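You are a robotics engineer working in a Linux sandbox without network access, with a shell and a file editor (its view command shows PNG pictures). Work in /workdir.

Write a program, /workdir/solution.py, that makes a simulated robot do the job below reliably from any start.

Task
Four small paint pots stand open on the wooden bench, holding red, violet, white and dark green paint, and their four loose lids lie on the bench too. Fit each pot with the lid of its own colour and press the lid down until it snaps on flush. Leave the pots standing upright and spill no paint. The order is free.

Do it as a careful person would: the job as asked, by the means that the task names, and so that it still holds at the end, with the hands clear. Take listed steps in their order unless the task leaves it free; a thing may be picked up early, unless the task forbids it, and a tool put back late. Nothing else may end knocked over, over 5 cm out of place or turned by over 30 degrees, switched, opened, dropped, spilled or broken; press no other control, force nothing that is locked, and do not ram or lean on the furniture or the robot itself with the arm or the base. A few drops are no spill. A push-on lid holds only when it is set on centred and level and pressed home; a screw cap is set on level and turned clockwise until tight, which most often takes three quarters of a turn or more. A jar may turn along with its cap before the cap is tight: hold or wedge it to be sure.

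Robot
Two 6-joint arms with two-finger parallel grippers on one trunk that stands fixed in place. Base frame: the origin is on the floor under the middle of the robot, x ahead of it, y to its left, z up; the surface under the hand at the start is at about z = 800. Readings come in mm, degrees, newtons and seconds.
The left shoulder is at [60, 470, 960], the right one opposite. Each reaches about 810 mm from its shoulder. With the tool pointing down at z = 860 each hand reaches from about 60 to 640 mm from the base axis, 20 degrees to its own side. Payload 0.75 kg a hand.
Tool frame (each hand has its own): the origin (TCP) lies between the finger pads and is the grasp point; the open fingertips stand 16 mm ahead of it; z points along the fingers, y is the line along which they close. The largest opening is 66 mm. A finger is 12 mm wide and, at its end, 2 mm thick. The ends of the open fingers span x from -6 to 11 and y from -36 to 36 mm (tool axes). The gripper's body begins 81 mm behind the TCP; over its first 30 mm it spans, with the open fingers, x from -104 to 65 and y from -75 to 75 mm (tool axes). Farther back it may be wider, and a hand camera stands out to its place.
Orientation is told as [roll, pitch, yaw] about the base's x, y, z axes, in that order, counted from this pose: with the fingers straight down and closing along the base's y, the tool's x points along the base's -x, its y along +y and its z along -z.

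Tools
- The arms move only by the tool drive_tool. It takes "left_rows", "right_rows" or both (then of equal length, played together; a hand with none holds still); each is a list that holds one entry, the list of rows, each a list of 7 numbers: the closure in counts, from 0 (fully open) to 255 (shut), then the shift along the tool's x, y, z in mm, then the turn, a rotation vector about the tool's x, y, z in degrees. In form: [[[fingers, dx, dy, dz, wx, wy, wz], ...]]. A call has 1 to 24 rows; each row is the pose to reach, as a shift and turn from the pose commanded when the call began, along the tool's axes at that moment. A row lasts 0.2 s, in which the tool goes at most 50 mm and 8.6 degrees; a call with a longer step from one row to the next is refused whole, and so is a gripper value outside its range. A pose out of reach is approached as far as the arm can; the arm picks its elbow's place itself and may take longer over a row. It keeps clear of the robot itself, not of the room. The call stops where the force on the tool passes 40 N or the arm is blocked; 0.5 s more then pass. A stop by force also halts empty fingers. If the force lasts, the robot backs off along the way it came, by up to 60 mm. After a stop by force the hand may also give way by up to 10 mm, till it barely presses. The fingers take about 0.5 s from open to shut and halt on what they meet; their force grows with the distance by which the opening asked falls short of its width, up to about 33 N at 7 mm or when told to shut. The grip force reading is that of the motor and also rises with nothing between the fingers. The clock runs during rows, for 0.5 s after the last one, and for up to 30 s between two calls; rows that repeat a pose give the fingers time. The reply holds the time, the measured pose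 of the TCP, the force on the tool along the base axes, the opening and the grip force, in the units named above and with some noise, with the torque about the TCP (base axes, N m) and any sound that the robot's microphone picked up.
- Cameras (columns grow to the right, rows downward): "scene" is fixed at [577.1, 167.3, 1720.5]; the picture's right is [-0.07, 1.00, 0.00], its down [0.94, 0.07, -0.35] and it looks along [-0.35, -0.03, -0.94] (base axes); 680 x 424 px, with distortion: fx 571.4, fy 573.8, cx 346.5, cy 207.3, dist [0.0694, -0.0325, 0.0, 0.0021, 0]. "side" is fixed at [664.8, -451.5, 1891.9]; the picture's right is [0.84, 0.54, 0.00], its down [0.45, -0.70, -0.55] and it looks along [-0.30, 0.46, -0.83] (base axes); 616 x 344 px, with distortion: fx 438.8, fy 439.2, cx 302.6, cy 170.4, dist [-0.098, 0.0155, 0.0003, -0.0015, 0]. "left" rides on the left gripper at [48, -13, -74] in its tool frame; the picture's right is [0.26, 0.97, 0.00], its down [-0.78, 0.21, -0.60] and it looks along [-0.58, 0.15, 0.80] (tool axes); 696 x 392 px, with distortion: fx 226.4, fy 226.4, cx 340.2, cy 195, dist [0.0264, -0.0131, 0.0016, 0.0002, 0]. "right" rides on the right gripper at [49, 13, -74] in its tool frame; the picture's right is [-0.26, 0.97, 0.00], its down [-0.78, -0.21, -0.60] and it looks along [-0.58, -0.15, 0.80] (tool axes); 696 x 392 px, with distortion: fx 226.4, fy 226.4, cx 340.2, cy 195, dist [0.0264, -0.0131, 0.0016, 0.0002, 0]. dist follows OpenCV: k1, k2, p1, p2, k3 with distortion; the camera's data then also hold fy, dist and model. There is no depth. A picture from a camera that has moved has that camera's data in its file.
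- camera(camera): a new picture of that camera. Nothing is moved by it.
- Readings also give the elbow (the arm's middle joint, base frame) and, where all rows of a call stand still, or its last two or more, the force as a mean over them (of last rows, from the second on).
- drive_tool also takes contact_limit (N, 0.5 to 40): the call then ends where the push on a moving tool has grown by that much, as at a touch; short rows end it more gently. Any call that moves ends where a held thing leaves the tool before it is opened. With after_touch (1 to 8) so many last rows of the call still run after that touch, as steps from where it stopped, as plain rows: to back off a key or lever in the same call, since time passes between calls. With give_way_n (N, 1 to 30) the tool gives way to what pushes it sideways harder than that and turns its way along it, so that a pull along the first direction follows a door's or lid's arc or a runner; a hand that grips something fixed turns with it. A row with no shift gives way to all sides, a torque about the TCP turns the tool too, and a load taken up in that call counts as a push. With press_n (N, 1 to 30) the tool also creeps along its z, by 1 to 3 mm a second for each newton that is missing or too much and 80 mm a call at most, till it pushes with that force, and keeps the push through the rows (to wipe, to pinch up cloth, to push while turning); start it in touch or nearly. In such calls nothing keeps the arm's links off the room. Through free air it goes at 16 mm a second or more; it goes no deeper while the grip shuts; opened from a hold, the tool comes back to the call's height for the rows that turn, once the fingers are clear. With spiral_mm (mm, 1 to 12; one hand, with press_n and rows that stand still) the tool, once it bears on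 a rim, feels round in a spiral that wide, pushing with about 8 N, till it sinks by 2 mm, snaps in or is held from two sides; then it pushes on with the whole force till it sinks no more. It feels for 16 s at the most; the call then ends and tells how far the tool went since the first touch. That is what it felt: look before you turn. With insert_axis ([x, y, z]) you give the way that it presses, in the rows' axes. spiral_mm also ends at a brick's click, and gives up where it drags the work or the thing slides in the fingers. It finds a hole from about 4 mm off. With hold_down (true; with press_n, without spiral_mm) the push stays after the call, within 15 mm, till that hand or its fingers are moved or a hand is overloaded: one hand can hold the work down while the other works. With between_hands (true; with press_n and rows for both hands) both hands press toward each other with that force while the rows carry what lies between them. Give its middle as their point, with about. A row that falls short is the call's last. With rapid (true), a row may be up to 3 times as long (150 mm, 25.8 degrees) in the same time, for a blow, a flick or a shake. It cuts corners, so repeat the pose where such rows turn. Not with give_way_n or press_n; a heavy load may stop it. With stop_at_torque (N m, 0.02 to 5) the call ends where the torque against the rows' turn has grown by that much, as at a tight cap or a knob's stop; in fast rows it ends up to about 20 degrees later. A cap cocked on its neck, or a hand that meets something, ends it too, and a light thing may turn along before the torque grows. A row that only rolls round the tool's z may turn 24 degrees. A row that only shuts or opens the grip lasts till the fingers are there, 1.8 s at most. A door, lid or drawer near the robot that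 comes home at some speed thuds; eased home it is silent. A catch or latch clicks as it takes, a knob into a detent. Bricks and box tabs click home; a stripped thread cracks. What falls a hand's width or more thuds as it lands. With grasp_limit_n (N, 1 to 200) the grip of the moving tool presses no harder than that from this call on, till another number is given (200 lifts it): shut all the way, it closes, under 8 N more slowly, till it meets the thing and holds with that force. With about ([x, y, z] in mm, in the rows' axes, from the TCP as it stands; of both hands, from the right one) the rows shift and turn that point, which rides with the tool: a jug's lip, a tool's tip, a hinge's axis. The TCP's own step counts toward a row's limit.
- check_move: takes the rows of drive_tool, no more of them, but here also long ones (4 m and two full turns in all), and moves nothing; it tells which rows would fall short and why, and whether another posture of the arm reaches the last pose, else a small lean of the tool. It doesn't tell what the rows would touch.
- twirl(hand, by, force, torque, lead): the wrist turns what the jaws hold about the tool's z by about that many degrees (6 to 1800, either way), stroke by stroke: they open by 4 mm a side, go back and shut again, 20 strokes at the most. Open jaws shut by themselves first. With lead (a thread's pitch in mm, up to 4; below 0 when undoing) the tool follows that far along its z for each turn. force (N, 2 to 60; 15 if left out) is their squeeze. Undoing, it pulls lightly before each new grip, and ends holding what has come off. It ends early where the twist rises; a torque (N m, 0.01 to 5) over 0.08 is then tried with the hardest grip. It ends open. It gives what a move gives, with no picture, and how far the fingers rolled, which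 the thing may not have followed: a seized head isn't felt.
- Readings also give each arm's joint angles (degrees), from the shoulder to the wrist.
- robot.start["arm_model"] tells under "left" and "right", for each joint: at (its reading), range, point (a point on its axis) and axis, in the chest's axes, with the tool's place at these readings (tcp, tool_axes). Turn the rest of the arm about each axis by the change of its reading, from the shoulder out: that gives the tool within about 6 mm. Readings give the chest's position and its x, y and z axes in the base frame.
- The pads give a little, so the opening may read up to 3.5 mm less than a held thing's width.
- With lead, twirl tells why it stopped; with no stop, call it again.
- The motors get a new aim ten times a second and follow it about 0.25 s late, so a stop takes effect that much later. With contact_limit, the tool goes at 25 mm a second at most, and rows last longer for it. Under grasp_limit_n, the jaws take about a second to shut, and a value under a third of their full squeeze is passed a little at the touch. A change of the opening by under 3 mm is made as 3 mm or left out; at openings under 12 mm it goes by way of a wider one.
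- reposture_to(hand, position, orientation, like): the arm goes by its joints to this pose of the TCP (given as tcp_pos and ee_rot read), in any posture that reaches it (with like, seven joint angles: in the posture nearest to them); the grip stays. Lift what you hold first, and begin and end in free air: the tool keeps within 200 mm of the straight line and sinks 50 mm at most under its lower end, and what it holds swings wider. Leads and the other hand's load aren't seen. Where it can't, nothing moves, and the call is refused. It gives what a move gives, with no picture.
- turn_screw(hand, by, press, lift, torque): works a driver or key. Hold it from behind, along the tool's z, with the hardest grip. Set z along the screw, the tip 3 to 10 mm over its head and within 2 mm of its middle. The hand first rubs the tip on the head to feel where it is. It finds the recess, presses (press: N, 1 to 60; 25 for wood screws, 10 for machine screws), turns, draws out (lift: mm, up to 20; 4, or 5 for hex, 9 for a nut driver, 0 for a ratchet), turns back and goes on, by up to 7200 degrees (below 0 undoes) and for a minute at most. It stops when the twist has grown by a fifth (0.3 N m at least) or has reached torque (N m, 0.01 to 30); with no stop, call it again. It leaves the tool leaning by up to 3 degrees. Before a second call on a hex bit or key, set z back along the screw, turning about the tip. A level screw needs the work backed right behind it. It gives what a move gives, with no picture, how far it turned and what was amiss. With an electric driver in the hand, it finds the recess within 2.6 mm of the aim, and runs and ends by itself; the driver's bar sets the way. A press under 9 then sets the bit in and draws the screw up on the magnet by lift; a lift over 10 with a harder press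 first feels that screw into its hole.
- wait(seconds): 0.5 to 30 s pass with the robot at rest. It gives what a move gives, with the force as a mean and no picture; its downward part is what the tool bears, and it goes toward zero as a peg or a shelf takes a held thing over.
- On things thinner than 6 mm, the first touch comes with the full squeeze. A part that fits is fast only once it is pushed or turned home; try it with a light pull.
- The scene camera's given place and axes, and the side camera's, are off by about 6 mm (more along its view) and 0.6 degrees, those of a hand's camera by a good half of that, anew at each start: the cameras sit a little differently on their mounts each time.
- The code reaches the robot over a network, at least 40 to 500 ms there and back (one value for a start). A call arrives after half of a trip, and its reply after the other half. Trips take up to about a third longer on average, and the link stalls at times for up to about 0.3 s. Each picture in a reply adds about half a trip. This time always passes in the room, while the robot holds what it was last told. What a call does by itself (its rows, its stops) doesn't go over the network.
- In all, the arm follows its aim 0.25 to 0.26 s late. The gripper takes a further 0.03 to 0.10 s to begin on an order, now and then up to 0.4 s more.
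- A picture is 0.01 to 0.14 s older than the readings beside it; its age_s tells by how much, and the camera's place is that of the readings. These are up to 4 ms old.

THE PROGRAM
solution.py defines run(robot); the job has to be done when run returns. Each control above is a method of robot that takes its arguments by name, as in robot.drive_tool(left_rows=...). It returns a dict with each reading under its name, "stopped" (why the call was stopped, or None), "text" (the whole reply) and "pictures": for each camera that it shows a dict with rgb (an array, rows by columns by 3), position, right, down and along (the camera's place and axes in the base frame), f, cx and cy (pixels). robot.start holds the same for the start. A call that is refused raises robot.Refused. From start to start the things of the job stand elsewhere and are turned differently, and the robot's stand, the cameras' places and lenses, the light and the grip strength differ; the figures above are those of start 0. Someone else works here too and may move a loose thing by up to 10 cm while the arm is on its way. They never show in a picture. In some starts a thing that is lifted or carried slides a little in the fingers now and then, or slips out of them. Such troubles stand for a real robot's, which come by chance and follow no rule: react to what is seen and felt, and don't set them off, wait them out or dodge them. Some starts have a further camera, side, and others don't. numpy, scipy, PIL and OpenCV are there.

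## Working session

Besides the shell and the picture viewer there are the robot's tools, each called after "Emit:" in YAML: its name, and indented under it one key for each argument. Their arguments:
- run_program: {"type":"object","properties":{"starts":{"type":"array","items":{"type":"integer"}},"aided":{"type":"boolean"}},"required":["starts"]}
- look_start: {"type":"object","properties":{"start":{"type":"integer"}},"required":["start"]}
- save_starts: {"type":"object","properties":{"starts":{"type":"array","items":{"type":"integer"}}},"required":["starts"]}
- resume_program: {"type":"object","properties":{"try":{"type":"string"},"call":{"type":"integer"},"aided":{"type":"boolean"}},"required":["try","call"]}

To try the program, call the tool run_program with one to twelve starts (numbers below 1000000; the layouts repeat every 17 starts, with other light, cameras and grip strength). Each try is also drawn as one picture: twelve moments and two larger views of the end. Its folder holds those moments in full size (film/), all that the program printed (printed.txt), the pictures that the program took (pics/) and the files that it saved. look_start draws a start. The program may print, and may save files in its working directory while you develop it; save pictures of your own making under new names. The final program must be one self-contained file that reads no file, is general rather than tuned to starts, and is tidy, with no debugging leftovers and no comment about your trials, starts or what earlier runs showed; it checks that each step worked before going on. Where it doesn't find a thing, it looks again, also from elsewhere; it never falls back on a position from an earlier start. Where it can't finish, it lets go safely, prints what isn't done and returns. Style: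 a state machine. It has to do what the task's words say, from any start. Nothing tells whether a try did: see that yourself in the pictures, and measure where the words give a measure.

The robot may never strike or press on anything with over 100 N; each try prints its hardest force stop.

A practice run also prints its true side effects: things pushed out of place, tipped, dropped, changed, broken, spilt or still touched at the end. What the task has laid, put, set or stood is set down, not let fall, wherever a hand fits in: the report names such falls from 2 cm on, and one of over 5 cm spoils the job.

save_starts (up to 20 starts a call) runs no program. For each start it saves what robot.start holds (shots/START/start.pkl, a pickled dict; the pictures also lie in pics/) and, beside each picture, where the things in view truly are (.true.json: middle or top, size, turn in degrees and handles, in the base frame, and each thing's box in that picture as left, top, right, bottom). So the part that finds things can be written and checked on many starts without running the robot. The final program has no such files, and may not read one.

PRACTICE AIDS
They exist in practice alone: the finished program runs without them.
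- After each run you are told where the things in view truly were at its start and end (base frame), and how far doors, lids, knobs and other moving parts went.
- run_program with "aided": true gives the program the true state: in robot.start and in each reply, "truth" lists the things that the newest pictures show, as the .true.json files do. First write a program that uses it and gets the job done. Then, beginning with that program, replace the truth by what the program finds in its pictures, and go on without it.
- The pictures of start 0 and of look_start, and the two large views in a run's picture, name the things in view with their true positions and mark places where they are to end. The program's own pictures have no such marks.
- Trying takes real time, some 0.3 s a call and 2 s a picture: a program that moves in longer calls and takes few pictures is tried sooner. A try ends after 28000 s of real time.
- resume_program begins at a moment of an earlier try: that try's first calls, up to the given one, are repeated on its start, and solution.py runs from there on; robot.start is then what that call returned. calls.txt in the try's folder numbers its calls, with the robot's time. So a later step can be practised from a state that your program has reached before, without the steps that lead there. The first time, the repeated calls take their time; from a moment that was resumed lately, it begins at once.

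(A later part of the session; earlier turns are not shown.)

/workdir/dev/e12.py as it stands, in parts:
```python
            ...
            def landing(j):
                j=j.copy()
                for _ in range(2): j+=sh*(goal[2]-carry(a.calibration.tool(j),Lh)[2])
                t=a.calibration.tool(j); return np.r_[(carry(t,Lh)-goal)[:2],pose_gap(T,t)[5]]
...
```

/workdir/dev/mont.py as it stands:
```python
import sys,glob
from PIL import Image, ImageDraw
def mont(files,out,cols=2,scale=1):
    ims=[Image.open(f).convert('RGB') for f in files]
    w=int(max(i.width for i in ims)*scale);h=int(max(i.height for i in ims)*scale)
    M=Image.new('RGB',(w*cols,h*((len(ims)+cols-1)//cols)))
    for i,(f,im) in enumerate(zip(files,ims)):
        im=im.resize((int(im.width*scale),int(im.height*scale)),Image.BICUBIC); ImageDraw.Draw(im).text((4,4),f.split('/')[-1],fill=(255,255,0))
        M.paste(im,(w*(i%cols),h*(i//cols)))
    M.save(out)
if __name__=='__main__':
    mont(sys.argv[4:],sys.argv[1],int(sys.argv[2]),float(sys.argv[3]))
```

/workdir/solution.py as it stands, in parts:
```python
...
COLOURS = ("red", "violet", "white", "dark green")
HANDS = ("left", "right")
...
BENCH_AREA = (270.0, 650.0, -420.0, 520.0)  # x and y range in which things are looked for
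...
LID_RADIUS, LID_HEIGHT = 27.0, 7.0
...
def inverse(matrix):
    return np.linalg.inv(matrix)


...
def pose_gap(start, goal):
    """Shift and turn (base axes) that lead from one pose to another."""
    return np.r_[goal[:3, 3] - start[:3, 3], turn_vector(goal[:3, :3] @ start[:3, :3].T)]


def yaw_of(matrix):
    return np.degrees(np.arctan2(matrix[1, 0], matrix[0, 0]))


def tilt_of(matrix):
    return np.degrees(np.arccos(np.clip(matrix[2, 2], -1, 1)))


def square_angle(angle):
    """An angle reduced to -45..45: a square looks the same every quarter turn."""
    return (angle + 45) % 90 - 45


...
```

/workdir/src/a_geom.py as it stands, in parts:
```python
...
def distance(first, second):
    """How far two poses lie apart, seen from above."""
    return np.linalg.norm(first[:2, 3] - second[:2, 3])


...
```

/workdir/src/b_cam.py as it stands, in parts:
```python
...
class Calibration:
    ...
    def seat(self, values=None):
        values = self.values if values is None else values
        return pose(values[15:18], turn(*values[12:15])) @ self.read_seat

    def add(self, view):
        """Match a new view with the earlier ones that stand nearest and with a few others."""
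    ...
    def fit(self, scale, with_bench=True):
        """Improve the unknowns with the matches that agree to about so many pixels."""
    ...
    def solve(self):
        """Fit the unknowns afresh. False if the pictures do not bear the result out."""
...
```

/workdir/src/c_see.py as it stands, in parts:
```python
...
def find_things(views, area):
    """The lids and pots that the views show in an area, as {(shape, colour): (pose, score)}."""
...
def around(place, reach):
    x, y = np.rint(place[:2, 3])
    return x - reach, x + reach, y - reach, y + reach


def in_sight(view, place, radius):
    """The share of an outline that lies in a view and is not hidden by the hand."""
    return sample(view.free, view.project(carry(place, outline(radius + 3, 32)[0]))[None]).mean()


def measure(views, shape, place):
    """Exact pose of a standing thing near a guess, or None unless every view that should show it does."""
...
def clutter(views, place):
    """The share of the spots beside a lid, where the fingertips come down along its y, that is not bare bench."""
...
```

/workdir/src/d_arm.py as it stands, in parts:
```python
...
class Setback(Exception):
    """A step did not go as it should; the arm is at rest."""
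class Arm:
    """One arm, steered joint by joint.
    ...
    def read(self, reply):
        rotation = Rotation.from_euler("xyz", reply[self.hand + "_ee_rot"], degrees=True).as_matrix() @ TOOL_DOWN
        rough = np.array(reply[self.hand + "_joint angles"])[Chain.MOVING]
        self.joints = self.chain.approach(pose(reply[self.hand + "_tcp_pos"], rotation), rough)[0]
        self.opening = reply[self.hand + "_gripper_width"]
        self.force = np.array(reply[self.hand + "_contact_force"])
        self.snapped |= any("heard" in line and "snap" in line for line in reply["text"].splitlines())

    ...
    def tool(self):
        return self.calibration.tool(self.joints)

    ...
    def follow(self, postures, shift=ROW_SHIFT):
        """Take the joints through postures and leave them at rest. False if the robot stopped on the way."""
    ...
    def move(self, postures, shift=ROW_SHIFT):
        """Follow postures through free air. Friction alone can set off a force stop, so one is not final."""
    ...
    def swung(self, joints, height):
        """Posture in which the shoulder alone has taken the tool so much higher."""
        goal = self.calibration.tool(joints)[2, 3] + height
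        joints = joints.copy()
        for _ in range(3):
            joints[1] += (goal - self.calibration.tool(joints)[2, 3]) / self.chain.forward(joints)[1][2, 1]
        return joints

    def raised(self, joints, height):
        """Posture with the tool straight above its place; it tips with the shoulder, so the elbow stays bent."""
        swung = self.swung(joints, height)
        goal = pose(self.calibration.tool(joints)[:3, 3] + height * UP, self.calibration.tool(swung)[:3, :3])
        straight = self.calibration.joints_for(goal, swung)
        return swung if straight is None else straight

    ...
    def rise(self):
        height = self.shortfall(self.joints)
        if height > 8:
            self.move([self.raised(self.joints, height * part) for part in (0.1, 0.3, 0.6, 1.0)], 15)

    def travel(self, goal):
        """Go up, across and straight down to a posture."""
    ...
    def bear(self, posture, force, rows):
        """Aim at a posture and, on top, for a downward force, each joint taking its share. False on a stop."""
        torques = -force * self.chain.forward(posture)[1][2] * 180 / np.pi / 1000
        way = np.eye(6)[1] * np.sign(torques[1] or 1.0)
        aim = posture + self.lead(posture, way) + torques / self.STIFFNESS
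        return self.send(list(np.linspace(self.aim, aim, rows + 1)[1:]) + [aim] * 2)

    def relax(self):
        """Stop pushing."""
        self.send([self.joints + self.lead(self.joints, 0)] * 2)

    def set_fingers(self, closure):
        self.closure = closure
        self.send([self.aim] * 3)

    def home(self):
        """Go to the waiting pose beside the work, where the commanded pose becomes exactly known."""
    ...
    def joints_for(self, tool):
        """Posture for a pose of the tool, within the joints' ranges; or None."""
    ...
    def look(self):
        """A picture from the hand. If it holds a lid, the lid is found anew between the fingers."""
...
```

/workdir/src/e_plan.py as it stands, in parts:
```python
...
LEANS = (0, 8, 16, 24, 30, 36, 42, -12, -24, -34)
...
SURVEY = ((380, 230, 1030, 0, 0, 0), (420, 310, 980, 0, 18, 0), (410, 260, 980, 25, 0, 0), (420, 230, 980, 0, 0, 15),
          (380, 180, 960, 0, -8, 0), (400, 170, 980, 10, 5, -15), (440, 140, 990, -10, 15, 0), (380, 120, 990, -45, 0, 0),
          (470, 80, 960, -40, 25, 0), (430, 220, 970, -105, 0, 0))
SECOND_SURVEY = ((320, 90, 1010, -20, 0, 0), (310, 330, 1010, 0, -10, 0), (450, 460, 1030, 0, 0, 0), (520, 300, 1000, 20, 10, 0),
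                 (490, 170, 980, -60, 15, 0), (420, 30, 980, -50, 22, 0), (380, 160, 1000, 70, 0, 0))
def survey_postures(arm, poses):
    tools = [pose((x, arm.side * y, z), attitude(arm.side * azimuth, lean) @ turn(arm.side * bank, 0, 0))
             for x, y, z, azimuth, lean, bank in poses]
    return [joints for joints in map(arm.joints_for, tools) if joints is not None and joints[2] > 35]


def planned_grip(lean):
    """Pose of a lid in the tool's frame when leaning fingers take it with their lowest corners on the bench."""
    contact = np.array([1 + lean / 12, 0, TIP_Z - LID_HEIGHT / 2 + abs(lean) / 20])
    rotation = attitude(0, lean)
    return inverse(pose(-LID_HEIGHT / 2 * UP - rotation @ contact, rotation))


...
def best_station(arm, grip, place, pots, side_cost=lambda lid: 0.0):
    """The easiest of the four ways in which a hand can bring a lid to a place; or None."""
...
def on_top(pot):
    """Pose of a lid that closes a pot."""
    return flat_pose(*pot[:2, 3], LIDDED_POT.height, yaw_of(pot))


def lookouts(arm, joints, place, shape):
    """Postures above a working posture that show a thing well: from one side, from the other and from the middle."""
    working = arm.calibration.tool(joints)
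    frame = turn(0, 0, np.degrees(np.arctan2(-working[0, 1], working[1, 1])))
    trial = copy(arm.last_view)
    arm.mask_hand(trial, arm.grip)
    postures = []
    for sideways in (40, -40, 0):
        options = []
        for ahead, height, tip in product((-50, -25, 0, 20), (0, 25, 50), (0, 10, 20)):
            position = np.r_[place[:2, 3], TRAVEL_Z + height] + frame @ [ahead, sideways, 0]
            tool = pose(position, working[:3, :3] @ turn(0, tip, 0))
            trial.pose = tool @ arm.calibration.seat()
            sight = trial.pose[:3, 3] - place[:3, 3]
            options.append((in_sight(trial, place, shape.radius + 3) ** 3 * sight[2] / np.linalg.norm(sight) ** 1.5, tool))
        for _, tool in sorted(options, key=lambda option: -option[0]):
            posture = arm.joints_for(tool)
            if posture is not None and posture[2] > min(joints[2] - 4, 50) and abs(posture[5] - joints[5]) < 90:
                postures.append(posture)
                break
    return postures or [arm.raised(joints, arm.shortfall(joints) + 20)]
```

```bash
cd /workdir; python3 - <<'E'
s=open('src/e_plan.py').read()
s=s.replace('''    for sideways in (40, -40, 0):
        options = []
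        for ahead, height, tip in product((-50, -25, 0, 20), (0, 25, 50), (0, 10, 20)):
''','''    for offsets in ((45, 65, 85), (-45, -65, -85), (-20, 0, 20)):
        options = []
        for sideways, ahead, height, tip in product(offsets, (-70, -45, -20, 0, 20), (0, 30, 60), (-8, 0, 10, 20)):
''').replace("in_sight(trial, place, shape.radius + 3) ** 3","in_sight(trial, place, shape.radius + 1) ** 4")
s=s.replace('''            posture = arm.joints_for(tool)
''','''            posture = arm.joints_for(tool) if arm.bend_at(tool) > least_bend - 5 else None
''').replace("posture[2] > min(joints[2] - 4, 50)","posture[2] > least_bend").replace('''    postures = []
    for offsets''','''    least_bend = min(joints[2] - 4, 48)
    postures = []
    for offsets''').replace("posture = arm.joints_for(tool) if arm.bend_at(tool) > least_bend - 5 else None","posture = arm.joints_for(tool)")
open('src/e_plan.py','w').write(s)
E
cat > src/f_job.py <<'E'


# ---------------------------------------------------------------- the job

SHUT = 255


class Job:
    """The state machine. Each state is a method that does one step, checks it and returns the next state."""

    PICKS, LANDINGS, SEARCHES, SETBACKS = 5, 12, 6, 16
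    PRESS_FORCES = (14, 20, 26, 32, 38, 44)

    def __init__(self, robot):
        self.robot = robot
        self.arms = [Arm(robot, hand) for hand in HANDS]
        self.arm = self.arms[0]
        self.things = {}  # (shape, colour): last known pose
        self.views = {}  # hand: pictures of its last survey
        self.done = set()
        self.count = Counter()
        self.colour = self.lean = self.station = None

    def run(self):
        state = self.prepare
        while state:
            try:
                state = state()
            except (Setback, self.robot.Refused) as reason:
                print(f"{state.__name__}: {reason}")
                state = self.recover if self.allows("setback", self.SETBACKS) else self.give_up

    def allows(self, what, limit):
        self.count[what] += 1
        return self.count[what] <= limit

    # ---- what is known about the bench

    def pots(self, but=None):
        return [place for (shape, colour), place in self.things.items() if shape is not LOOSE_LID and colour != but]

    def note(self, found):
        for (shape, colour), (place, _) in found.items():
            self.things[shape, colour] = place
            for other in (LOOSE_LID, OPEN_POT) if shape is LIDDED_POT else (LIDDED_POT,):
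                self.things.pop((other, colour), None)

    def use(self, arm):
        for other in self.arms:
            if other is not arm and not other.at_home:
                other.home()
        self.arm = arm

    def tour(self, postures):
        views = []
        for posture in postures:
            self.arm.travel(posture)
            views.append(self.arm.look())
        return views

    def note_surveys(self):
        found = {}
        for views in self.views.values():
            for key, (place, score) in find_things(views, BENCH_AREA).items():
                if key not in found or score > found[key][1]:
                    found[key] = place, score
        self.note(dict(sorted(found.items(), key=lambda item: item[1][1])))

    def inspect(self, shape, joints, count=3):
        """Look at a thing from above a working posture. Gives its exact pose, or None if it is not where it was."""
        key = shape, self.colour
        expected = self.things[key]
        views = self.tour(lookouts(self.arm, joints, expected, shape)[-count:])
        self.arm.calibration.improve(views)
        del self.things[key]
        self.note(find_things(views, around(expected, 140)))
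        if key not in self.things or distance(self.things[key], expected) > 20:
            return None
        place = measure(views, shape, self.things[key])
        if place is not None:
            self.things[key] = place
        return place

    # ---- states

    def prepare(self):
        """Survey the bench with each hand; the same pictures show how that hand truly stands."""
        for arm in self.arms:
            arm.home()
        for arm in self.arms:
            self.use(arm)
            for poses in (SURVEY, SECOND_SURVEY):
                for view in self.tour(survey_postures(arm, poses)):
                    arm.calibration.add(view)
                if arm.calibration.solve():
                    self.views[arm.hand] = list(arm.calibration.views)
                    break
        self.note_surveys()
        return self.choose

    def choose(self):
        """Take the next colour, with the hand and the lean that suit both its lid and its pot."""
        left = [colour for colour in COLOURS if colour not in self.done and self.count["pick", colour] < self.PICKS]
        if not left:
            return self.finish
        plans = [(cost + 2 * (arm is not self.arm) + 3 * self.count["pick", colour], colour, arm, lean, station)
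                 for colour in left for cost, arm, lean, station in self.plans(colour)]
        if not plans:
            return self.search
        _, self.colour, arm, self.lean, self.station = min(plans, key=lambda plan: plan[0])
        self.use(arm)
        return self.find_lid

    def plans(self, colour):
        lid, pot = self.things.get((LOOSE_LID, colour)), self.things.get((OPEN_POT, colour))
        for arm, lean in product(self.arms, LEANS):
            if lid is not None and pot is not None and arm.hand in self.views:
                pick = self.pick_station(arm, lean, lid)
                place = pick and best_station(arm, planned_grip(lean), on_top(pot), self.pots(but=colour))
                if place:
                    yield pick.cost + place.cost + abs(lean) / 20 + 1.5 * (lean < 0), arm, lean, pick

    def pick_station(self, arm, lean, lid):
        return best_station(arm, planned_grip(lean), lid, self.pots(), lambda turned: 12 * clutter(self.views[arm.hand], turned))

    def search(self):
        """Look over the whole bench again, every other time from other places."""
        if not self.allows("search", self.SEARCHES):
            return self.finish
        for arm in self.arms:
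            if arm.hand in self.views:
                self.use(arm)
                self.views[arm.hand] = self.tour(survey_postures(arm, SURVEY[::2] if self.count["search"] % 2 else SECOND_SURVEY))
        self.note_surveys()
        return self.choose

    def find_lid(self):
        lid = self.inspect(LOOSE_LID, self.station.joints, 2)
        self.station = None if lid is None else self.pick_station(self.arm, self.lean, lid)
        if self.station is None:
            raise Setback(f"the {self.colour} lid is not where it was, or is hemmed in")
        return self.grasp

    def grasp(self):
        """Take the lid by two sides, with the fingertips just on the bench."""
        arm, station = self.arm, self.station
        self.count["pick", self.colour] += 1
        arm.travel(arm.raised(station.joints, 22))
        lid = measure([arm.look()], LOOSE_LID, station.lid)
        joints = None if lid is None else arm.joints_for(lid @ inverse(planned_grip(self.lean)))
        if joints is None:
            raise Setback(f"the {self.colour} lid is not under the hand")
        arm.move([arm.raised(joints, 8)], 6)
        arm.bear(arm.raised(joints, -2), 1, 3)
        arm.set_fingers(SHUT)
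        if abs(arm.opening - 2 * LID_RADIUS + 1) > 3:
            raise Setback(f"the fingers did not close on the {self.colour} lid")
        arm.grip = planned_grip(self.lean)
        arm.look()
        arm.rise()
        self.lid_spot = self.things.pop((LOOSE_LID, self.colour))
        return self.find_pot

    def place_station(self):
        pot = self.things.get((OPEN_POT, self.colour))
        return None if pot is None else best_station(self.arm, self.arm.grip, on_top(pot), self.pots(but=self.colour))

    def find_pot(self):
        """Measure the pot with the lid in hand, from postures close to the one that will set it on."""
        for _ in range(3):
            station = self.place_station()
            if station is not None and self.inspect(OPEN_POT, station.joints) is not None:
                self.station = self.place_station()
                if self.station is not None:
                    return self.set_on
        raise Setback(f"the {self.colour} pot is not where it was, or is out of reach")

    def set_on(self):
        """Line the lid up just over the rim and lower it lightly; it has to sink over the rim all round."""
        arm, goal = self.arm, self.station.lid
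        if not self.allows(("landing", self.colour), self.LANDINGS):
            self.count["pick", self.colour] = self.PICKS
            raise Setback(f"the {self.colour} lid does not go on")
        for height in (22, 11):
            joints = arm.joints_for(goal @ inverse(arm.grip))
            if joints is None:
                raise Setback(f"the {self.colour} lid has slid too far")
            if height == 22:
                arm.travel(arm.swung(joints, height))
                arm.look()
            else:
                arm.move([arm.swung(joints, height)], 5)
        arm.line_up(goal)
        arm.bear(arm.landing(arm.joints, goal), 4, 3)
        arm.look()
        lid = arm.tool @ arm.grip
        if lid[2, 3] - goal[2, 3] < 2.4 and tilt_of(lid) < 2.5:
            return self.press
        arm.move([arm.raised(arm.joints, 14)], 5)
        return self.set_on if self.count["landing", self.colour] % 3 else self.find_pot

    def press(self):
        arm = self.arm
        posture, arm.snapped = arm.joints, False
        for force in self.PRESS_FORCES:
            if not arm.bear(posture, force, 3) or arm.snapped:
                break
        arm.relax()
        if arm.snapped:
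            return self.release
        arm.move([arm.raised(arm.joints, 14)], 5)
        return self.find_pot

    def release(self):
        self.arm.set_fingers(0)
        self.arm.grip = None
        self.arm.rise()
        self.note({(LIDDED_POT, self.colour): (self.station.lid, 1.0)})
        return self.check

    def check(self):
        if self.inspect(LIDDED_POT, self.station.joints, 2) is None:
            raise Setback(f"the {self.colour} lid is not seen on its pot")
        self.done.add(self.colour)
        print(f"The {self.colour} pot is closed.")
        return self.choose

    def recover(self):
        """Set down what is held and get clear."""
        arm = self.arm
        if arm.grip is not None and arm.opening > 2 * LID_RADIUS - 8:
            station = best_station(arm, arm.grip, self.lid_spot, self.pots())
            arm.travel(arm.raised(station.joints, 8))
            arm.bear(arm.raised(station.joints, -2), 1, 3)
            self.things[LOOSE_LID, self.colour] = self.lid_spot
        arm.grip = None
        arm.set_fingers(0)
        arm.rise()
        return self.choose

    def give_up(self):
        return None

    def finish(self):
        for arm in self.arms:
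            if not arm.at_home:
                arm.home()
        for colour in COLOURS:
            if colour not in self.done:
                print(f"Not done: the {colour} pot is not closed.")
        return None


def run(robot):
    Job(robot).run()
E
python3 - <<'E'
s=open('/workdir/src/d_arm.py').read()
s=s.replace('''    def relax(self):''','''    def landing(self, joints, goal):
        """Posture in which the shoulder alone has brought the held lid down to the height of a goal."""
        for _ in range(2):
            joints = self.swung(joints, goal[2, 3] - (self.calibration.tool(joints) @ self.grip)[2, 3])
        return joints

    def line_up(self, goal):
        """Trim the wrist, which has the least friction, until the held lid will land on a goal."""
        def error(joints):
            return pose_gap(goal, self.calibration.tool(self.landing(joints, goal)) @ self.grip)[[0, 1, 5]]

        for attempt in range(10):
            start, miss = self.joints, error(self.joints)
            if np.hypot(*miss[:2]) < 0.3 + 0.04 * attempt and abs(miss[2]) < 1.2:
                return
            slopes = np.transpose([error(start + 0.1 * step) - miss for step in np.eye(6)[3:]]) / 0.1
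            trim = np.r_[0, 0, 0, -np.linalg.solve(slopes, miss)]
            trim[np.abs(trim) < [0, 0, 0, 0.05, 0.05, 0.6]] = 0
            gap = (self.calibration.tool(start + trim) @ self.grip)[2, 3] - goal[2, 3]
            self.follow([start + trim if 6.5 < gap < 14 else self.swung(start + trim, 10 - gap)], 2)

    def relax(self):''')
open('/workdir/src/d_arm.py','w').write(s)
s=open('/workdir/src/b_cam.py').read()
s+='''
    def improve(self, views):
        """Take in new views, but for those with the arm nearly straight, where its readings are poor."""
        for view in views:
            if view.joints[2] > 33:
                self.add(view)
        self.fit(0.3)
        for view in views:
            view.pose = self.tool(view.joints) @ self.seat()
'''
open('/workdir/src/b_cam.py','w').write(s)
E
cat > dev/wrap.py <<'E'


# ======== development wrapper
import pickle, sys, time, traceback
np.set_printoptions(precision=2, suppress=True, linewidth=220)
LOG = []; TRUTH = {}; JOB = [None]
class Spy:
    def __init__(s, r): s.r = r; s.start = r.start; s.Refused = r.Refused; s.n = 0; s.take(r.start)
    def take(s, rep):
        for t in rep.get('truth') or []: TRUTH[t['name']] = t
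    def __getattr__(s, name):
        f = getattr(s.r, name)
        def g(**k):
            rep = f(**k); s.n += 1; s.take(rep); s.last = rep
            if rep.get('stopped'): print('      STOP', s.n, rep['stopped'])
            for l in rep['text'].splitlines():
                if 'heard' in l: print('      ', l)
            return rep
        return g
def truth(c):
    l, p = TRUTH.get(c + ' pot lid'), TRUTH.get(c + ' paint pot')
    return '' if not (l and p) else f"T lid-pot {np.array(l['centre'][:2]) - p['centre'][:2]} z {l['centre'][2]} tilt {l.get('tilt')} dyaw {square_angle(l['yaw'] - p['yaw'])} pot {p['centre']} {p.get('tilt')}"
def trace(cls, name, before=None, after=None):
    f = getattr(cls, name)
    def g(self, *a, **k):
        m = before and before(self, *a)
        r = f(self, *a, **k)
        after and after(self, r, m, *a)
        return r
    g.__name__ = name; setattr(cls, name, g)
def lidstate(a):
    j = JOB[0]
    if a.grip is None or j.station is None: return ''
    g = pose_gap(j.station.lid, a.tool @ a.grip); d = pose_gap(planned_grip(j.lean), a.grip)
    return f'lid-goal {g} grip {d}'
for n in [n for n in vars(Job) if n in 'prepare choose search find_lid grasp find_pot set_on press release check recover put_down tamp finish'.split()]:
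    trace(Job, n, before=lambda j, n=n: print(f'[{j.robot.n}] {n}', j.colour, j.arm.hand, j.lean, '' if j.station is None else f'c{j.station.cost:.1f} q{j.station.joints.round()}'))
def on_look(a, v, m):
    j = JOB[0]; st = sys._getframe(2).f_code.co_name
    LOG.append(dict(kind='look', n=a.robot.n, hand=a.hand, state=st, colour=j.colour, view={k: x for k, x in v.__dict__.items() if k not in ('looks', 'spots')}, grip=a.grip, grip0=m, opening=a.opening, values=a.calibration.values.copy(),
                    goal=j.station and j.station.lid, truth=dict(TRUTH)))
    if st != 'tour': print(f'    look {a.robot.n}', lidstate(a), f'w{a.opening}', truth(j.colour) if st != 'grasp' else '')
trace(Arm, 'look', before=lambda a: a.grip, after=on_look)
def on_bear(a, r, m, posture, force, rows):
    LOG.append(dict(kind='bear', hand=a.hand, posture=posture, force=force, aim=a.aim, joints=a.joints, edges=a.edges.copy(), F=a.force, M=a.robot.last[a.hand + '_moment']))
    print(f'    bear {force} F{a.force} moved {pose_gap(a.calibration.tool(posture), a.tool)[:3]} dq {a.joints - posture}')
trace(Arm, 'bear', after=on_bear)
def on_line(a, r, m, goal):
    print(f'    line_up {a.robot.n - m} calls', pose_gap(goal, a.calibration.tool(a.landing(a.joints, goal)) @ a.grip), 'gap', ((a.tool @ a.grip) - goal)[2, 3].round(1))
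trace(Arm, 'line_up', before=lambda a, g: a.robot.n, after=on_line)
def on_inspect(j, r, m, shape, *a):
    print('    inspect', shape.name, None if r is None else (r[:3, 3], round(yaw_of(r), 1)), 'was', m[:2, 3], lidstate(j.arm)[-55:])
trace(Job, 'inspect', before=lambda j, shape, *a: j.things[shape, j.colour], after=on_inspect)
trace(Job, 'note_surveys', after=lambda j, r, m: print('    ', {f'{c[:3]} {s.name}': p[:2, 3].astype(int).tolist() for (s, c), p in j.things.items()}))
def run(robot):
    spy = Spy(robot); JOB[0] = Job(spy); t = time.time()
    try: JOB[0].run()
    except Exception: traceback.print_exc(file=sys.stdout)
    finally:
        print('calls', spy.n, 'real', round(time.time() - t), dict(JOB[0].count))
        pickle.dump(dict(start=robot.start, log=LOG), open('log2.pkl', 'wb'))
E
cat > dev/mk.sh <<'E'
#!/bin/sh
cd /workdir; cat src/*.py "$@" > solution.py; python3 -c "import ast;ast.parse(open('solution.py').read())"
E
chmod +x dev/mk.sh; dev/mk.sh dev/wrap.py; cd dev; python3 t11.py | tail -16 | head -8
```

```text
 0 | l 0 c0.0 e95,114 10/24 10/26 10/35 | l 0 c0.0 e115,79 10/24 10/26 10/35 | r 24 c2.0 e97,56 10/39 10/41 10/35 | r 16 c1.3 e55,78 10/28 10/31 9/31 1.2
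 2 | l 0 c0.0 e84,97 10/24 10/26 10/35 | l 0 c0.4 e108,52 10/24 3/46 10/33 | r 0 c0.2 e93,54 10/26 10/35 | r 0 c0.0 e61,99 10/26 10/24 10/35 1.3
 3 | l 0 c0.0 e71,86 10/24 10/26 10/35 | l 8 c0.4 e105,61 10/38 10/28 8/22 | r 0 c2.3 e103,78 10/26 10/24 10/35 | r 0 c0.0 e77,112 10/26 10/24 10/35 1.1
 4 | l 0 c0.3 e84,115 10/24 10/26 10/35 | l 0 c0.7 e108,73 10/23 10/26 10/35 | r 30 c3.3 e68,54 10/47 10/40 10/43 | r 0 c0.0 e61,99 10/26 10/24 10/35 1.1
 5 | l 0 c0.0 e71,109 10/24 10/26 10/35 | l 0 c1.2 e100,53 10/23 10/41 10/35 | r 0 c0.2 e103,54 2/49 10/24 10/33 | r 0 c0.0 e77,83 10/26 10/24 10/35 1.0
 6 | l 0 c0.0 e71,88 10/24 10/26 10/35 | l 0 c0.3 e99,53 2/42 10/26 10/35 | r 24 c2.1 e118,61 10/30 10/39 10/31 | r 0 c0.0 e77,72 10/26 10/24 10/35 1.0
 7 | l 0 c0.0 e85,111 10/24 10/26 10/35 | l 0 c0.5 e105,62 4/35 10/26 10/35 | r 42 c10.7 e98,35 10/51 10/41 10/56 | r 30 c2.4 e55,58 10/37 10/40 10/34 1.4
 8 | l 0 c0.0 e84,107 10/24 10/26 10/35 | l 8 c0.7 e113,74 10/31 10/28 8/16 | r 8 c0.5 e99,80 10/28 10/24 9/13 | r 0 c0.0 e61,90 10/26 10/24 10/35 1.1
```

Emit:
run_program:
  starts: [0]
  aided: true

```text
start 0: the program ran to its end; ended at 952 s after 412 calls; force stops 0; side effects: none; picture: runs/018_start0/film.png
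truly, at the start (base frame, mm): red paint pot middle [411.0, 381.0, 830.0], turned -138.0 degrees; violet paint pot middle [467.0, 197.0, 830.0], turned 81.0 degrees; white paint pot middle [472.0, 10.0, 830.0], turned 154.0 degrees; dark green paint pot middle [460.0, -117.0, 830.0], turned -94.0 degrees; white pot lid middle [370.0, -90.0, 804.0], turned -90.0 degrees; dark green pot lid middle [370.0, 30.0, 804.0], turned -90.0 degrees; red pot lid middle [370.0, 150.0, 804.0], turned -90.0 degrees; violet pot lid middle [370.0, 270.0, 804.0], turned -90.0 degrees; agate burnisher middle [518.0, -210.0, 806.0], turned 90.0 degrees; fine brush middle [436.0, 242.0, 803.0], turned -105.0 degrees; varnish brush middle [547.0, -223.0, 806.0], turned 90.0 degrees; bole brush middle [575.0, -220.0, 805.0], turned 90.0 degrees; finished olive panel middle [615.0, -15.0, 809.0], turned -92.0 degrees; flat gesso brush middle [625.0, -220.0, 808.0], turned 90.0 degrees; gilded panel middle [615.0, 125.0, 809.0], turned -89.0 degrees; gesso lid middle [725.0, -140.0, 858.0], turned -90.0 degrees
truly, at the end (base frame, mm): red paint pot middle [409.0, 381.0, 830.0], turned -137.0 degrees; violet paint pot middle [467.0, 197.0, 830.0], turned 81.0 degrees; white paint pot middle [472.0, 10.0, 830.0], turned 154.0 degrees; dark green paint pot middle [458.0, -118.0, 830.0], turned -93.0 degrees; red pot lid middle [409.0, 381.0, 860.0], turned 42.0 degrees; violet pot lid middle [361.0, 273.0, 804.0], turned -1.0 degrees; fine brush middle [436.0, 242.0, 803.0], turned -105.0 degrees; water mister trigger middle [575.0, -604.0, 980.0], turned to -0.0 degrees (shut 0.0, open 20.0); sanding block middle [570.0, -390.0, 815.0], turned 0.0 degrees; sponge middle [570.0,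 -470.0, 816.0]; dark green pot lid middle [458.0, -118.0, 860.0], turned 176.0 degrees; agate burnisher middle [518.0, -210.0, 806.0], turned 90.0 degrees; water mister middle [575.0, -635.0, 912.0], turned -90.0 degrees; white pot lid middle [368.0, -92.0, 804.0], turned -85.0 degrees; teaspoon middle [565.0, -535.0, 807.0], turned 0.0 degrees; varnish brush middle [547.0, -223.0, 806.0], turned 90.0 degrees
truly, parts that move: light box power button slides from 0 (shut) to 2 (open) mm: -0 at the start, -0 to -0 on the way, -0 at the end; water mister trigger turns from 0 (shut) to 20 (open) degrees: -0 at the start, -0 to -0 on the way, -0 at the end
01 -0.45 -0.38 -0.08 -0.59] w52.6 T lid-pot [ 1. -4.] z 884.0 tilt 27 dyaw -1.0 pot [467.0, 197.0, 830.0] 0
    line_up 2 calls [-0.24 -0.15 -0.    0.27 -0.03 -0.06] gap 11.7
    bear 4 F[ 2.9 -2.1 12.6] moved [0.51 0.09 3.11] dq [-0.01 -0.44  0.13 -0.08 -0.12 -0.06]
set_on: the lid is not seen between the fingers
[366] recover violet left 0 c0.4 q[ 44.  45.  60. -25.  93. -50.]
    bear 1 F[-12.3   8.3   9.4] moved [-1.54  1.02  1.82] dq [-0.03 -0.51  0.37  0.08  0.13  0.15]
[372] choose violet left 0 c0.4 q[ 44.  45.  60. -25.  93. -50.]
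[373] find_lid white right 24 c2.1 q[ 61.  30.  99. -31.  41.  84.]
    inspect lid (array([355.19, -91.14, 807.19]), np.float64(1.9)) was [357.04 -90.93] 
[377] grasp white right 24 c2.2 q[ 61.  30. 100. -32.  40.  82.]
    look 380  w65.5 
    bear 1 F[ -8.1 -12.3  11.1] moved [-0.84 -0.84  2.76] dq [-0.01 -0.54  0.29  0.27  0.12 -0.03]
    look 384 lid-goal [ 0.68  0.58 -0.68 -0.15  0.19  0.12] grip [-0.34  0.72  1.8  -0.09 -0.   -0.31] w52.6 
[385] find_pot white right 24 c2.2 q[ 61.  30. 100. -32.  40.  82.]
find_pot: the lid is not seen between the fingers
[387] recover white right 24 c2.2 q[ 61.  30. 100. -32.  40.  82.]
    bear 1 F[ -6.6 -11.8   9. ] moved [-0.03  0.2   1.85] dq [-0.01 -0.28  0.08  0.08 -0.02  0.05]
[392] choose white right 24 c2.2 q[ 61.  30. 100. -32.  40.  82.]
[392] find_lid white right 24 c2.2 q[ 61.  30. 100. -32.  40.  82.]
    inspect lid (array([354.91, -90.86, 807.04]), np.float64(3.7)) was [355.19 -91.14] 
[396] grasp white right 24 c2.1 q[ 61.  29. 100. -32.  39.  80.]
    look 399  w65.9 
    bear 1 F[-11.2 -15.6  11.7] moved [-1.46 -1.13  2.75] dq [ 0.1  -0.62  0.5  -0.03  0.04  0.15]
    look 403 lid-goal [ 0.32  1.08 -0.27  0.    0.28  0.52] grip [-0.58  0.69  1.63 -0.3   0.31 -0.39] w52.6 
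[404] find_pot white right 24 c2.1 q[ 61.  29. 100. -32.  39.  80.]
find_pot: the lid is not seen between the fingers
[406] recover white right 24 c2.1 q[ 61.  29. 100. -32.  39.  80.]
    bear 1 F[ -6.7 -12.8   9.9] moved [-0.04 -0.47  2.62] dq [ 0.01 -0.47  0.29 -0.17 -0.05  0.42]
[411] choose white right 24 c2.1 q[ 61.  29. 100. -32.  39.  80.]
[411] finish white right 24 c2.1 q[ 61.  29. 100. -32.  39.  80.]
Not done: the violet pot is not closed.
Not done: the white pot is not closed.
calls 412 real 1670 {('pick', 'white'): 5, 'setback': 12, ('pick', 'dark green'): 2, ('pick', 'violet'): 5, ('pick', 'red'): 2, ('landing', 'red'): 2, ('landing', 'violet'): 2, ('landing', 'dark green'): 2}
```

```bash
cd /workdir; cut -c1-210 runs/018_start0/printed.txt | grep -v "choose\|recover\|inspect lid \|find_lid" | head -120
```

```text
[0] prepare None left None 
     {'red pot': [408, 377], 'vio pot': [462, 193], 'whi pot': [468, 6], 'dar lid': [365, 27], 'red lid': [365, 147], 'dar pot': [449, -116], 'vio lid': [366, 267], 'whi lid': [358, -89]}
[47] grasp white right 24 c1.4 q[ 61.  31.  98. -31.  41.  83.]
    look 50  w65.9 
    bear 1 F[ -8.7 -12.7  10.2] moved [-0.97 -0.64  3.2 ] dq [ 0.12 -0.64  0.52 -0.29 -0.1   0.41]
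    look 54 lid-goal [ 0.41  1.1  -0.26 -0.06  0.44  0.19] grip [-0.04  0.9   1.51 -0.14  0.58 -0.12] w52.6 
[55] find_pot white right 24 c1.4 q[ 61.  31.  98. -31.  41.  83.]
find_pot: the lid is not seen between the fingers
    bear 1 F[ -6.2 -12.6   8.5] moved [-1.   -0.82  1.82] dq [ 0.01 -0.51  0.51  0.02 -0.26 -0.02]
[66] grasp dark green right 8 c0.8 q[ 58.  51.  55.   5.  64. -33.]
    look 69  w65.5 
    bear 1 F[-12.3 -20.2   8.7] moved [-0.48 -1.1   2.51] dq [-0.01 -0.49  0.45 -0.04  0.06 -0.06]
    look 73 lid-goal [-1.49 -0.64 -2.1  -1.31 -3.36 -1.19] grip [0.43 0.5  2.21 3.72 1.22 1.08] w52.6 
[74] find_pot dark green right 8 c0.8 q[ 58.  51.  55.   5.  64. -33.]
find_pot: the lid is not seen between the fingers
    bear 1 F[-5.  -7.5  7. ] moved [-0.47 -0.57  0.29] dq [ 0.01 -0.32  0.57 -0.01 -0.34 -0.01]
[88] grasp violet left 0 c0.1 q[ 34.  19. 115.  -1.  46. -53.]
    look 91  w65.9 
    bear 1 F[-12.2   8.8   8.4] moved [-1.44  0.54  1.05] dq [ 0.08 -0.42  0.44 -0.08 -0.18  0.11]
    look 95 lid-goal [-0.5   1.42 -0.58  0.01 -0.38  0.23] grip [ 0.92 -0.14 -0.76 -0.38 -0.13 -0.27] w52.6 
[96] find_pot violet left 0 c0.1 q[ 34.  19. 115.  -1.  46. -53.]
find_pot: the lid is not seen between the fingers
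    bear 1 F[-12.    9.    9.6] moved [-1.27  1.55  1.45] dq [-0.08 -0.46  0.41 -0.04  0.04  0.08]
[107] grasp red left 0 c0.2 q[46. 30. 95. -1. 55. 50.]
    look 110  w65.5 
    bear 1 F[-8.9  9.6  7.3] moved [-0.42  0.96  0.96] dq [-0.05 -0.25  0.24  0.01  0.02  0.04]
    look 114 lid-goal [-0.06 -0.25 -0.48 -0.18 -0.28 -0.41] grip [-0.54  0.05 -0.86  0.46 -0.49  0.3 ] w52.6 
[115] find_pot red left 0 c0.2 q[46. 30. 95. -1. 55. 50.]
    inspect pot (array([408.13, 376.85, 859.47]), np.float64(40.9)) was [408. 377.] 8.66  36.19] grip [-0.27 -0.2  -0.93  0.25 -1.13  1.63]
[121] set_on red left 0 c0.0 q[ 14.  11. 113.  -0.  57.  60.]
set_on: the lid is not seen between the fingers
    bear 1 F[-10.3  12.    9.4] moved [-1.14  0.37  1.97] dq [ 0.07 -0.54  0.52  0.02 -0.28 -0.01]
[134] grasp red left 0 c0.6 q[ 47.  30.  96.  -1.  55. -38.]
    look 137  w65.5 
    bear 1 F[-11.9  10.6   7.8] moved [-1.03  1.32  1.21] dq [-0.09 -0.46  0.55  0.18 -0.22 -0.25]
    look 141 lid-goal [ 0.38  1.03 -0.34  0.23  0.21 -0.07] grip [-0.06 -0.11 -0.87 -0.    0.04 -0.18] w52.6 
[142] find_pot red left 0 c0.6 q[ 47.  30.  96.  -1.  55. -38.]
    inspect pot (array([408.09, 376.88, 859.58]), np.float64(41.4)) was [408.13 376.85] 2.07 126.09] grip [ 1.82  0.02  5.16 -0.34 -0.16  1.63]
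[149] set_on red left 0 c0.0 q[ 14.  10. 113.  -1.  56.  61.]
    look 152 lid-goal [ 4.8  -1.19 23.49 -0.93 -3.83 -0.5 ] grip [ 1.77 -0.    5.52 -0.01 -0.39  2.08] w52.2 T lid-pot [ 5. -1.] z 885.0 tilt 4 dyaw -1.0 pot [411.0, 381.0, 830.0] 0
    line_up 10 calls [0.79 0.07 0.   0.21 0.36 0.25] gap 12.2
    bear 4 F[ 0.3 -0.6 10.8] moved [-1.15  0.38  0.08] dq [-0.02 -0.25  0.35  0.03 -0.19 -0.01]
    look 165 lid-goal [-0.43  0.38  0.38  0.31  0.1   0.49] grip [ 1.87  0.02  5.22  0.01 -0.61  1.87] w52.2 T lid-pot [0. 0.] z 861.0 tilt 0 dyaw 0.0 pot [410.0, 381.0, 830.0] 0
[165] press red left 0 c0.0 q[ 14.  10. 113.  -1.  56.  61.]
       heard: snap
    bear 14 F[14.3 -3.2 21.9] moved [-1.48  0.32 -2.39] dq [-0.06 -0.01  0.57  0.16 -0.59 -0.04]
[167] release red left 0 c0.0 q[ 14.  10. 113.  -1.  56.  61.]
[169] check red left 0 c0.0 q[ 14.  10. 113.  -1.  56.  61.]
    inspect lidded pot (array([406.01, 377.61, 862.63]), np.float64(-48.7)) was [408.09 376.88] 
The red pot is closed.
[177] grasp violet left 0 c0.8 q[ 33.  19. 115.  -1.  46.  37.]
    look 180  w65.9 
    bear 1 F[-13.5   9.    8.8] moved [-2.04  1.07  1.  ] dq [ 0.08 -0.46  0.51 -0.11 -0.07 -0.29]
    look 184 lid-goal [ 0.1  -0.26 -0.31  0.21  0.19  0.27] grip [-1.92 -0.04 -0.84  0.01 -0.13 -0.58] w52.6 
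[185] find_pot violet left 0 c0.8 q[ 33.  19. 115.  -1.  46.  37.]
find_pot: the lid is not seen between the fingers
    bear 1 F[-13.3   9.5  12.1] moved [-1.37  0.1   2.9 ] dq [ 0.07 -0.8   0.59  0.1  -0.28 -0.22]
[198] grasp violet left 0 c0.8 q[ 34.  19. 116.  -1.  46.  37.]
    look 201  w65.7 
    bear 1 F[-13.3   9.5   9.3] moved [-1.16  1.27  0.94] dq [-0.04 -0.42  0.47 -0.08 -0.17  0.15]
    look 205 lid-goal [ 0.36  0.28 -0.62  0.24  0.09 -0.19] grip [-1.03  0.04 -0.62 -0.01 -0.24  0.26] w52.6 
[206] find_pot violet left 0 c0.8 q[ 34.  19. 116.  -1.  46.  37.]
    inspect pot (array([463.01, 192.95, 859.7 ]), np.float64(-10.4)) was [462. 192.] -7.39] grip [ -1.3   -0.61   1.59  -1.33 -22.74   1.26]
[212] set_on violet left 0 c0.2 q[ 42.  42.  64. -20.  88. -50.]
    look 215 lid-goal [ 3.29 -2.2  23.58 21.37 -4.36 -1.16] grip [-0.04 -0.   -0.53 -0.38  0.39  2.82] w52.6 T lid-pot [ 3. -2.] z 884.0 tilt 21 dyaw -2.0 pot [467.0, 197.0, 830.0] 0
    line_up 5 calls [ 0.41  0.24  0.    0.26 -0.41  0.07] gap 10.9
    bear 4 F[-1.1  2.2 12.6] moved [-0.59  0.67  2.95] dq [-0.01 -0.6   0.44 -0.03 -0.18 -0.09]
set_on: the lid is not seen between the fingers
    bear 1 F[-12.8   8.1  10.6] moved [-2.17  0.39  1.47] dq [ 0.15 -0.49  0.44 -0.03  0.02  0.02]
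[234] grasp white right 24 c1.5 q[ 61.  30.  99. -31.  41.  84.]
    look 237  w65.5 
    bear 1 F[ -9.  -13.5   9.8] moved [-0.83 -0.31  3.21] dq [ 0.01 -0.57  0.27  0.27  0.06 -0.33]
    look 241 lid-goal [ 0.25  1.43 -0.28 -0.17  0.3   0.4 ] grip [-0.06  0.83  1.91 -0.01  0.13 -0.15] w52.6 
[242] find_pot white right 24 c1.5 q[ 61.  30.  99. -31.  41.  84.]
find_pot: the lid is not seen between the fingers
    bear 1 F[ -6.7 -11.7   6.8] moved [-0.73 -0.37  1.79] dq [ 0.01 -0.37  0.23  0.17 -0.   -0.14]
[253] grasp dark green right 8 c1.2 q[ 58.  51.  56.   5.  64. -35.]
    look 256  w65.5 
    bear 1 F[-11.3 -19.4   8.5] moved [-0.28 -0.29  2.36] dq [-0.03 -0.34  0.2   0.13  0.08 -0.28]
    look 260 lid-goal [-1.45 -1.21 -0.41 -0.01  0.01 -0.3 ] grip [ 1.38  0.87  0.85  0.27 -0.03  0.32] w52.6 
[261] find_pot dark green right 8 c1.2 q[ 58.  51.  56.   5.  64. -35.]
    inspect pot (array([ 448.6 , -115.93,  859.88]), np.float64(-4.1)) was [ 448. -115.] .82   -9.17] grip [ 1.52  0.48  1.48  0.06 -4.    0.24]
[267] set_on dark green right 8 c0.0 q[ 41.  38.  69.   3.  68. -45.]
    look 270 lid-goal [ 2.54  3.07 24.24  1.54 -2.07  0.53] grip [ 1.93  0.86  0.67  0.26 -3.98 -0.14] w52.6 T lid-pot [2. 5.] z 885.0 tilt 2 dyaw -1.0 pot [460.0, -117.0, 830.0] 0
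    line_up 6 calls [ 0.03 -0.13  0.   -0.45 -0.01  0.15] gap 13.3
    bear 4 F[-4.7 -3.1 11.7] moved [-0.29  0.23  2.73] dq [ 0.03 -0.32  0.04  0.04  0.11 -0.07]
    look 279 lid-goal [-0.18  0.33  2.9  -1.27 -0.47 -0.48] grip [ 1.7   0.82  0.5   0.74 -3.05  0.53] w52.6 T lid-pot [-1.  2.] z 863.0 tilt 1 dyaw -1.0 pot [460.0, -117.0, 830.0] 0
[280] set_on dark green right 8 c0.0 q[ 41.  38.  69.   3.  68. -45.]
    look 284 lid-goal [ 2.16  2.68 23.19  1.53 -1.83 -0.19] grip [ 1.72  0.78  0.42  0.77 -3.09  0.86] w52.6 T lid-pot [2. 4.] z 883.0 tilt 2 dyaw 0.0 pot [460.0, -117.0, 830.0] 0
    line_up 2 calls [ 0.27  0.19  0.   -0.17 -0.1  -0.19] gap 11.9
    bear 4 F[-4.1 -4.1  9.2] moved [-0.03 -0.93  0.7 ] dq [ 0.   -0.24  0.3  -0.21 -0.14 -0.03]
    look 289 lid-goal [ 0.24 -0.8   0.76 -0.2  -0.39  0.06] grip [ 1.76  0.81  0.36  0.83 -3.16  0.7 ] w52.6 T lid-pot [0. 0.] z 861.0 tilt 0 dyaw -1.0 pot [460.0, -116.0, 830.0] 0
[289] press dark green right 8 c0.0 q[ 41.  38.  69.   3.  68. -45.]
       heard: snap
    bear 14 F[13.8 11.1 22. ] moved [-1.11 -1.12 -1.65] dq [ 0.02  0.03  0.26 -0.09  0.05  0.13]
[291] release dark green right 8 c0.0 q[ 41.  38.  69.   3.  68. -45.]
[293] check dark green right 8 c0.0 q[ 41.  38.  69.   3.  68. -45.]
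    inspect lidded pot (array([ 446.99, -116.55,  862.81]), np.float64(-3.9)) was [ 448.6  -115.93] 
The dark green pot is closed.
[301] grasp white right 24 c2.1 q[ 61.  30.  99. -31.  41.  84.]
    look 304  w65.5 
    bear 1 F[ -8.6 -16.   11.6] moved [-0.84 -0.39  2.84] dq [ 0.15 -0.46  0.23 -0.19  0.24  0.43]
    look 308 lid-goal [ 0.19  1.46 -0.74 -0.06  0.2   0.22] grip [-0.25  0.73  1.65 -0.12  0.29 -0.33] w52.6 
[309] find_pot white right 24 c2.1 q[ 61.  30.  99. -31.  41.  84.]
find_pot: the lid is not seen between the fingers
    bear 1 F[ -7.5 -11.8   9.3] moved [-1.42 -0.25  2.5 ] dq [ 0.1  -0.56  0.44  0.05 -0.15 -0.03]
[321] grasp violet left 0 c1.0 q[ 34.  18. 116.  -1.  46.  37.]
    look 324  w65.5 
    bear 1 F[-13.2   9.3  11.1] moved [-0.93  0.89  1.05] dq [-0.03 -0.34  0.31 -0.01 -0.02 -0.48]
    look 328 lid-goal [ 0.08 -0.23 -0.91 -0.23  0.12 -0.39] grip [-1.17  0.03 -0.49  0.47 -0.22 -0.32] w52.6 
[329] find_pot violet left 0 c1.0 q[ 34.  18. 116.  -1.  46.  37.]
find_pot: the lid is not seen between the fingers
    bear 1 F[-11.7   6.    7.1] moved [-0.34  0.43  0.29] dq [-0.07 -0.18  0.23  0.08 -0.16 -0.04]
[344] grasp violet left 0 c1.3 q[ 34.  18. 117.  -1.  45.  36.]
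    look 347  w65.7 
    bear 1 F[-12.3   9.1  11.3] moved [-1.19 -0.37  1.29] dq [ 0.13 -0.27  0.12  0.07  0.17 -0.08]
    look 351 lid-goal [ 0.24 -1.11 -0.71  0.08 -0.1  -0.18] grip [-1.26  0.08 -0.25  0.05 -0.52 -0.07] w52.6 
[352] find_pot violet left 0 c1.3 q[ 34.  18. 117.  -1.  45.  36.]
    inspect pot (array([463.05, 192.93, 859.77]), np.float64(-10.0)) was [462. 191.] -4.51] grip [ -2.56   0.52   3.8   -1.51 -29.35  -1.05]
[358] set_on violet left 0 c0.4 q[ 44.  45.  60. -25.  93. -50.]
```

```bash
cd /workdir; sed -n 52,60p runs/018_start0/calls.txt | cut -c1-200; ls runs/018_start0/pics/*.png | xargs -n1 basename | tr '\n' ' ' | cut -c300-1400; python3 dev/mont.py /tmp/c.png 3 0.9 $(for n in 054 057 073 076 095 098 121 124 184; do ls runs/018_start0/pics/${n}_*.png 2>/dev/null; done)
```

```text
52 110.6 s drive_tool
53 112.2 s drive_tool
54 112.4 s camera
55 116.4 s drive_tool
56 120.3 s drive_tool
57 120.5 s camera
58 125.4 s drive_tool
59 128.7 s drive_tool
60 130.4 s drive_tool
_right.png 054_right.png 057_right.png 059_right.png 063_right.png 068_right.png 072_right.png 081_right.png 083_right.png 087_right.png 092_right.png 096_right.png 098_right.png 108_left.png 110_left.png 114_left.png 118_left.png 122_left.png 131_left.png 133_left.png 136_left.png 141_left.png 144_left.png 147_left.png 149_left.png 152_left.png 162_left.png 164_left.png 167_left.png 172_left.png 176_left.png 179_left.png 181_left.png 184_left.png 198_left.png 205_left.png 207_left.png 209_left.png 212_left.png 215_left.png 219_left.png 222_left.png 225_left.png 232_left.png 235_left.png 238_left.png 242_left.png 245_left.png 248_left.png 250_left.png 253_left.png 262_left.png 272_right.png 274_right.png 277_right.png 281_right.png 285_right.png 292_right.png 294_right.png 298_right.png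 302_right.png 305_right.png 307_right.png 309_right.png 313_right.png 322_right.png 327_right.png 332_right.png 339_right.png 341_right.png 343_right.png 345_right.png 348_right.png 353_right.png 356_right.png 364_left.png 366_left.png 370_left.png 374_left.png 377_left.png 379_left.png 381_left.png 38
```

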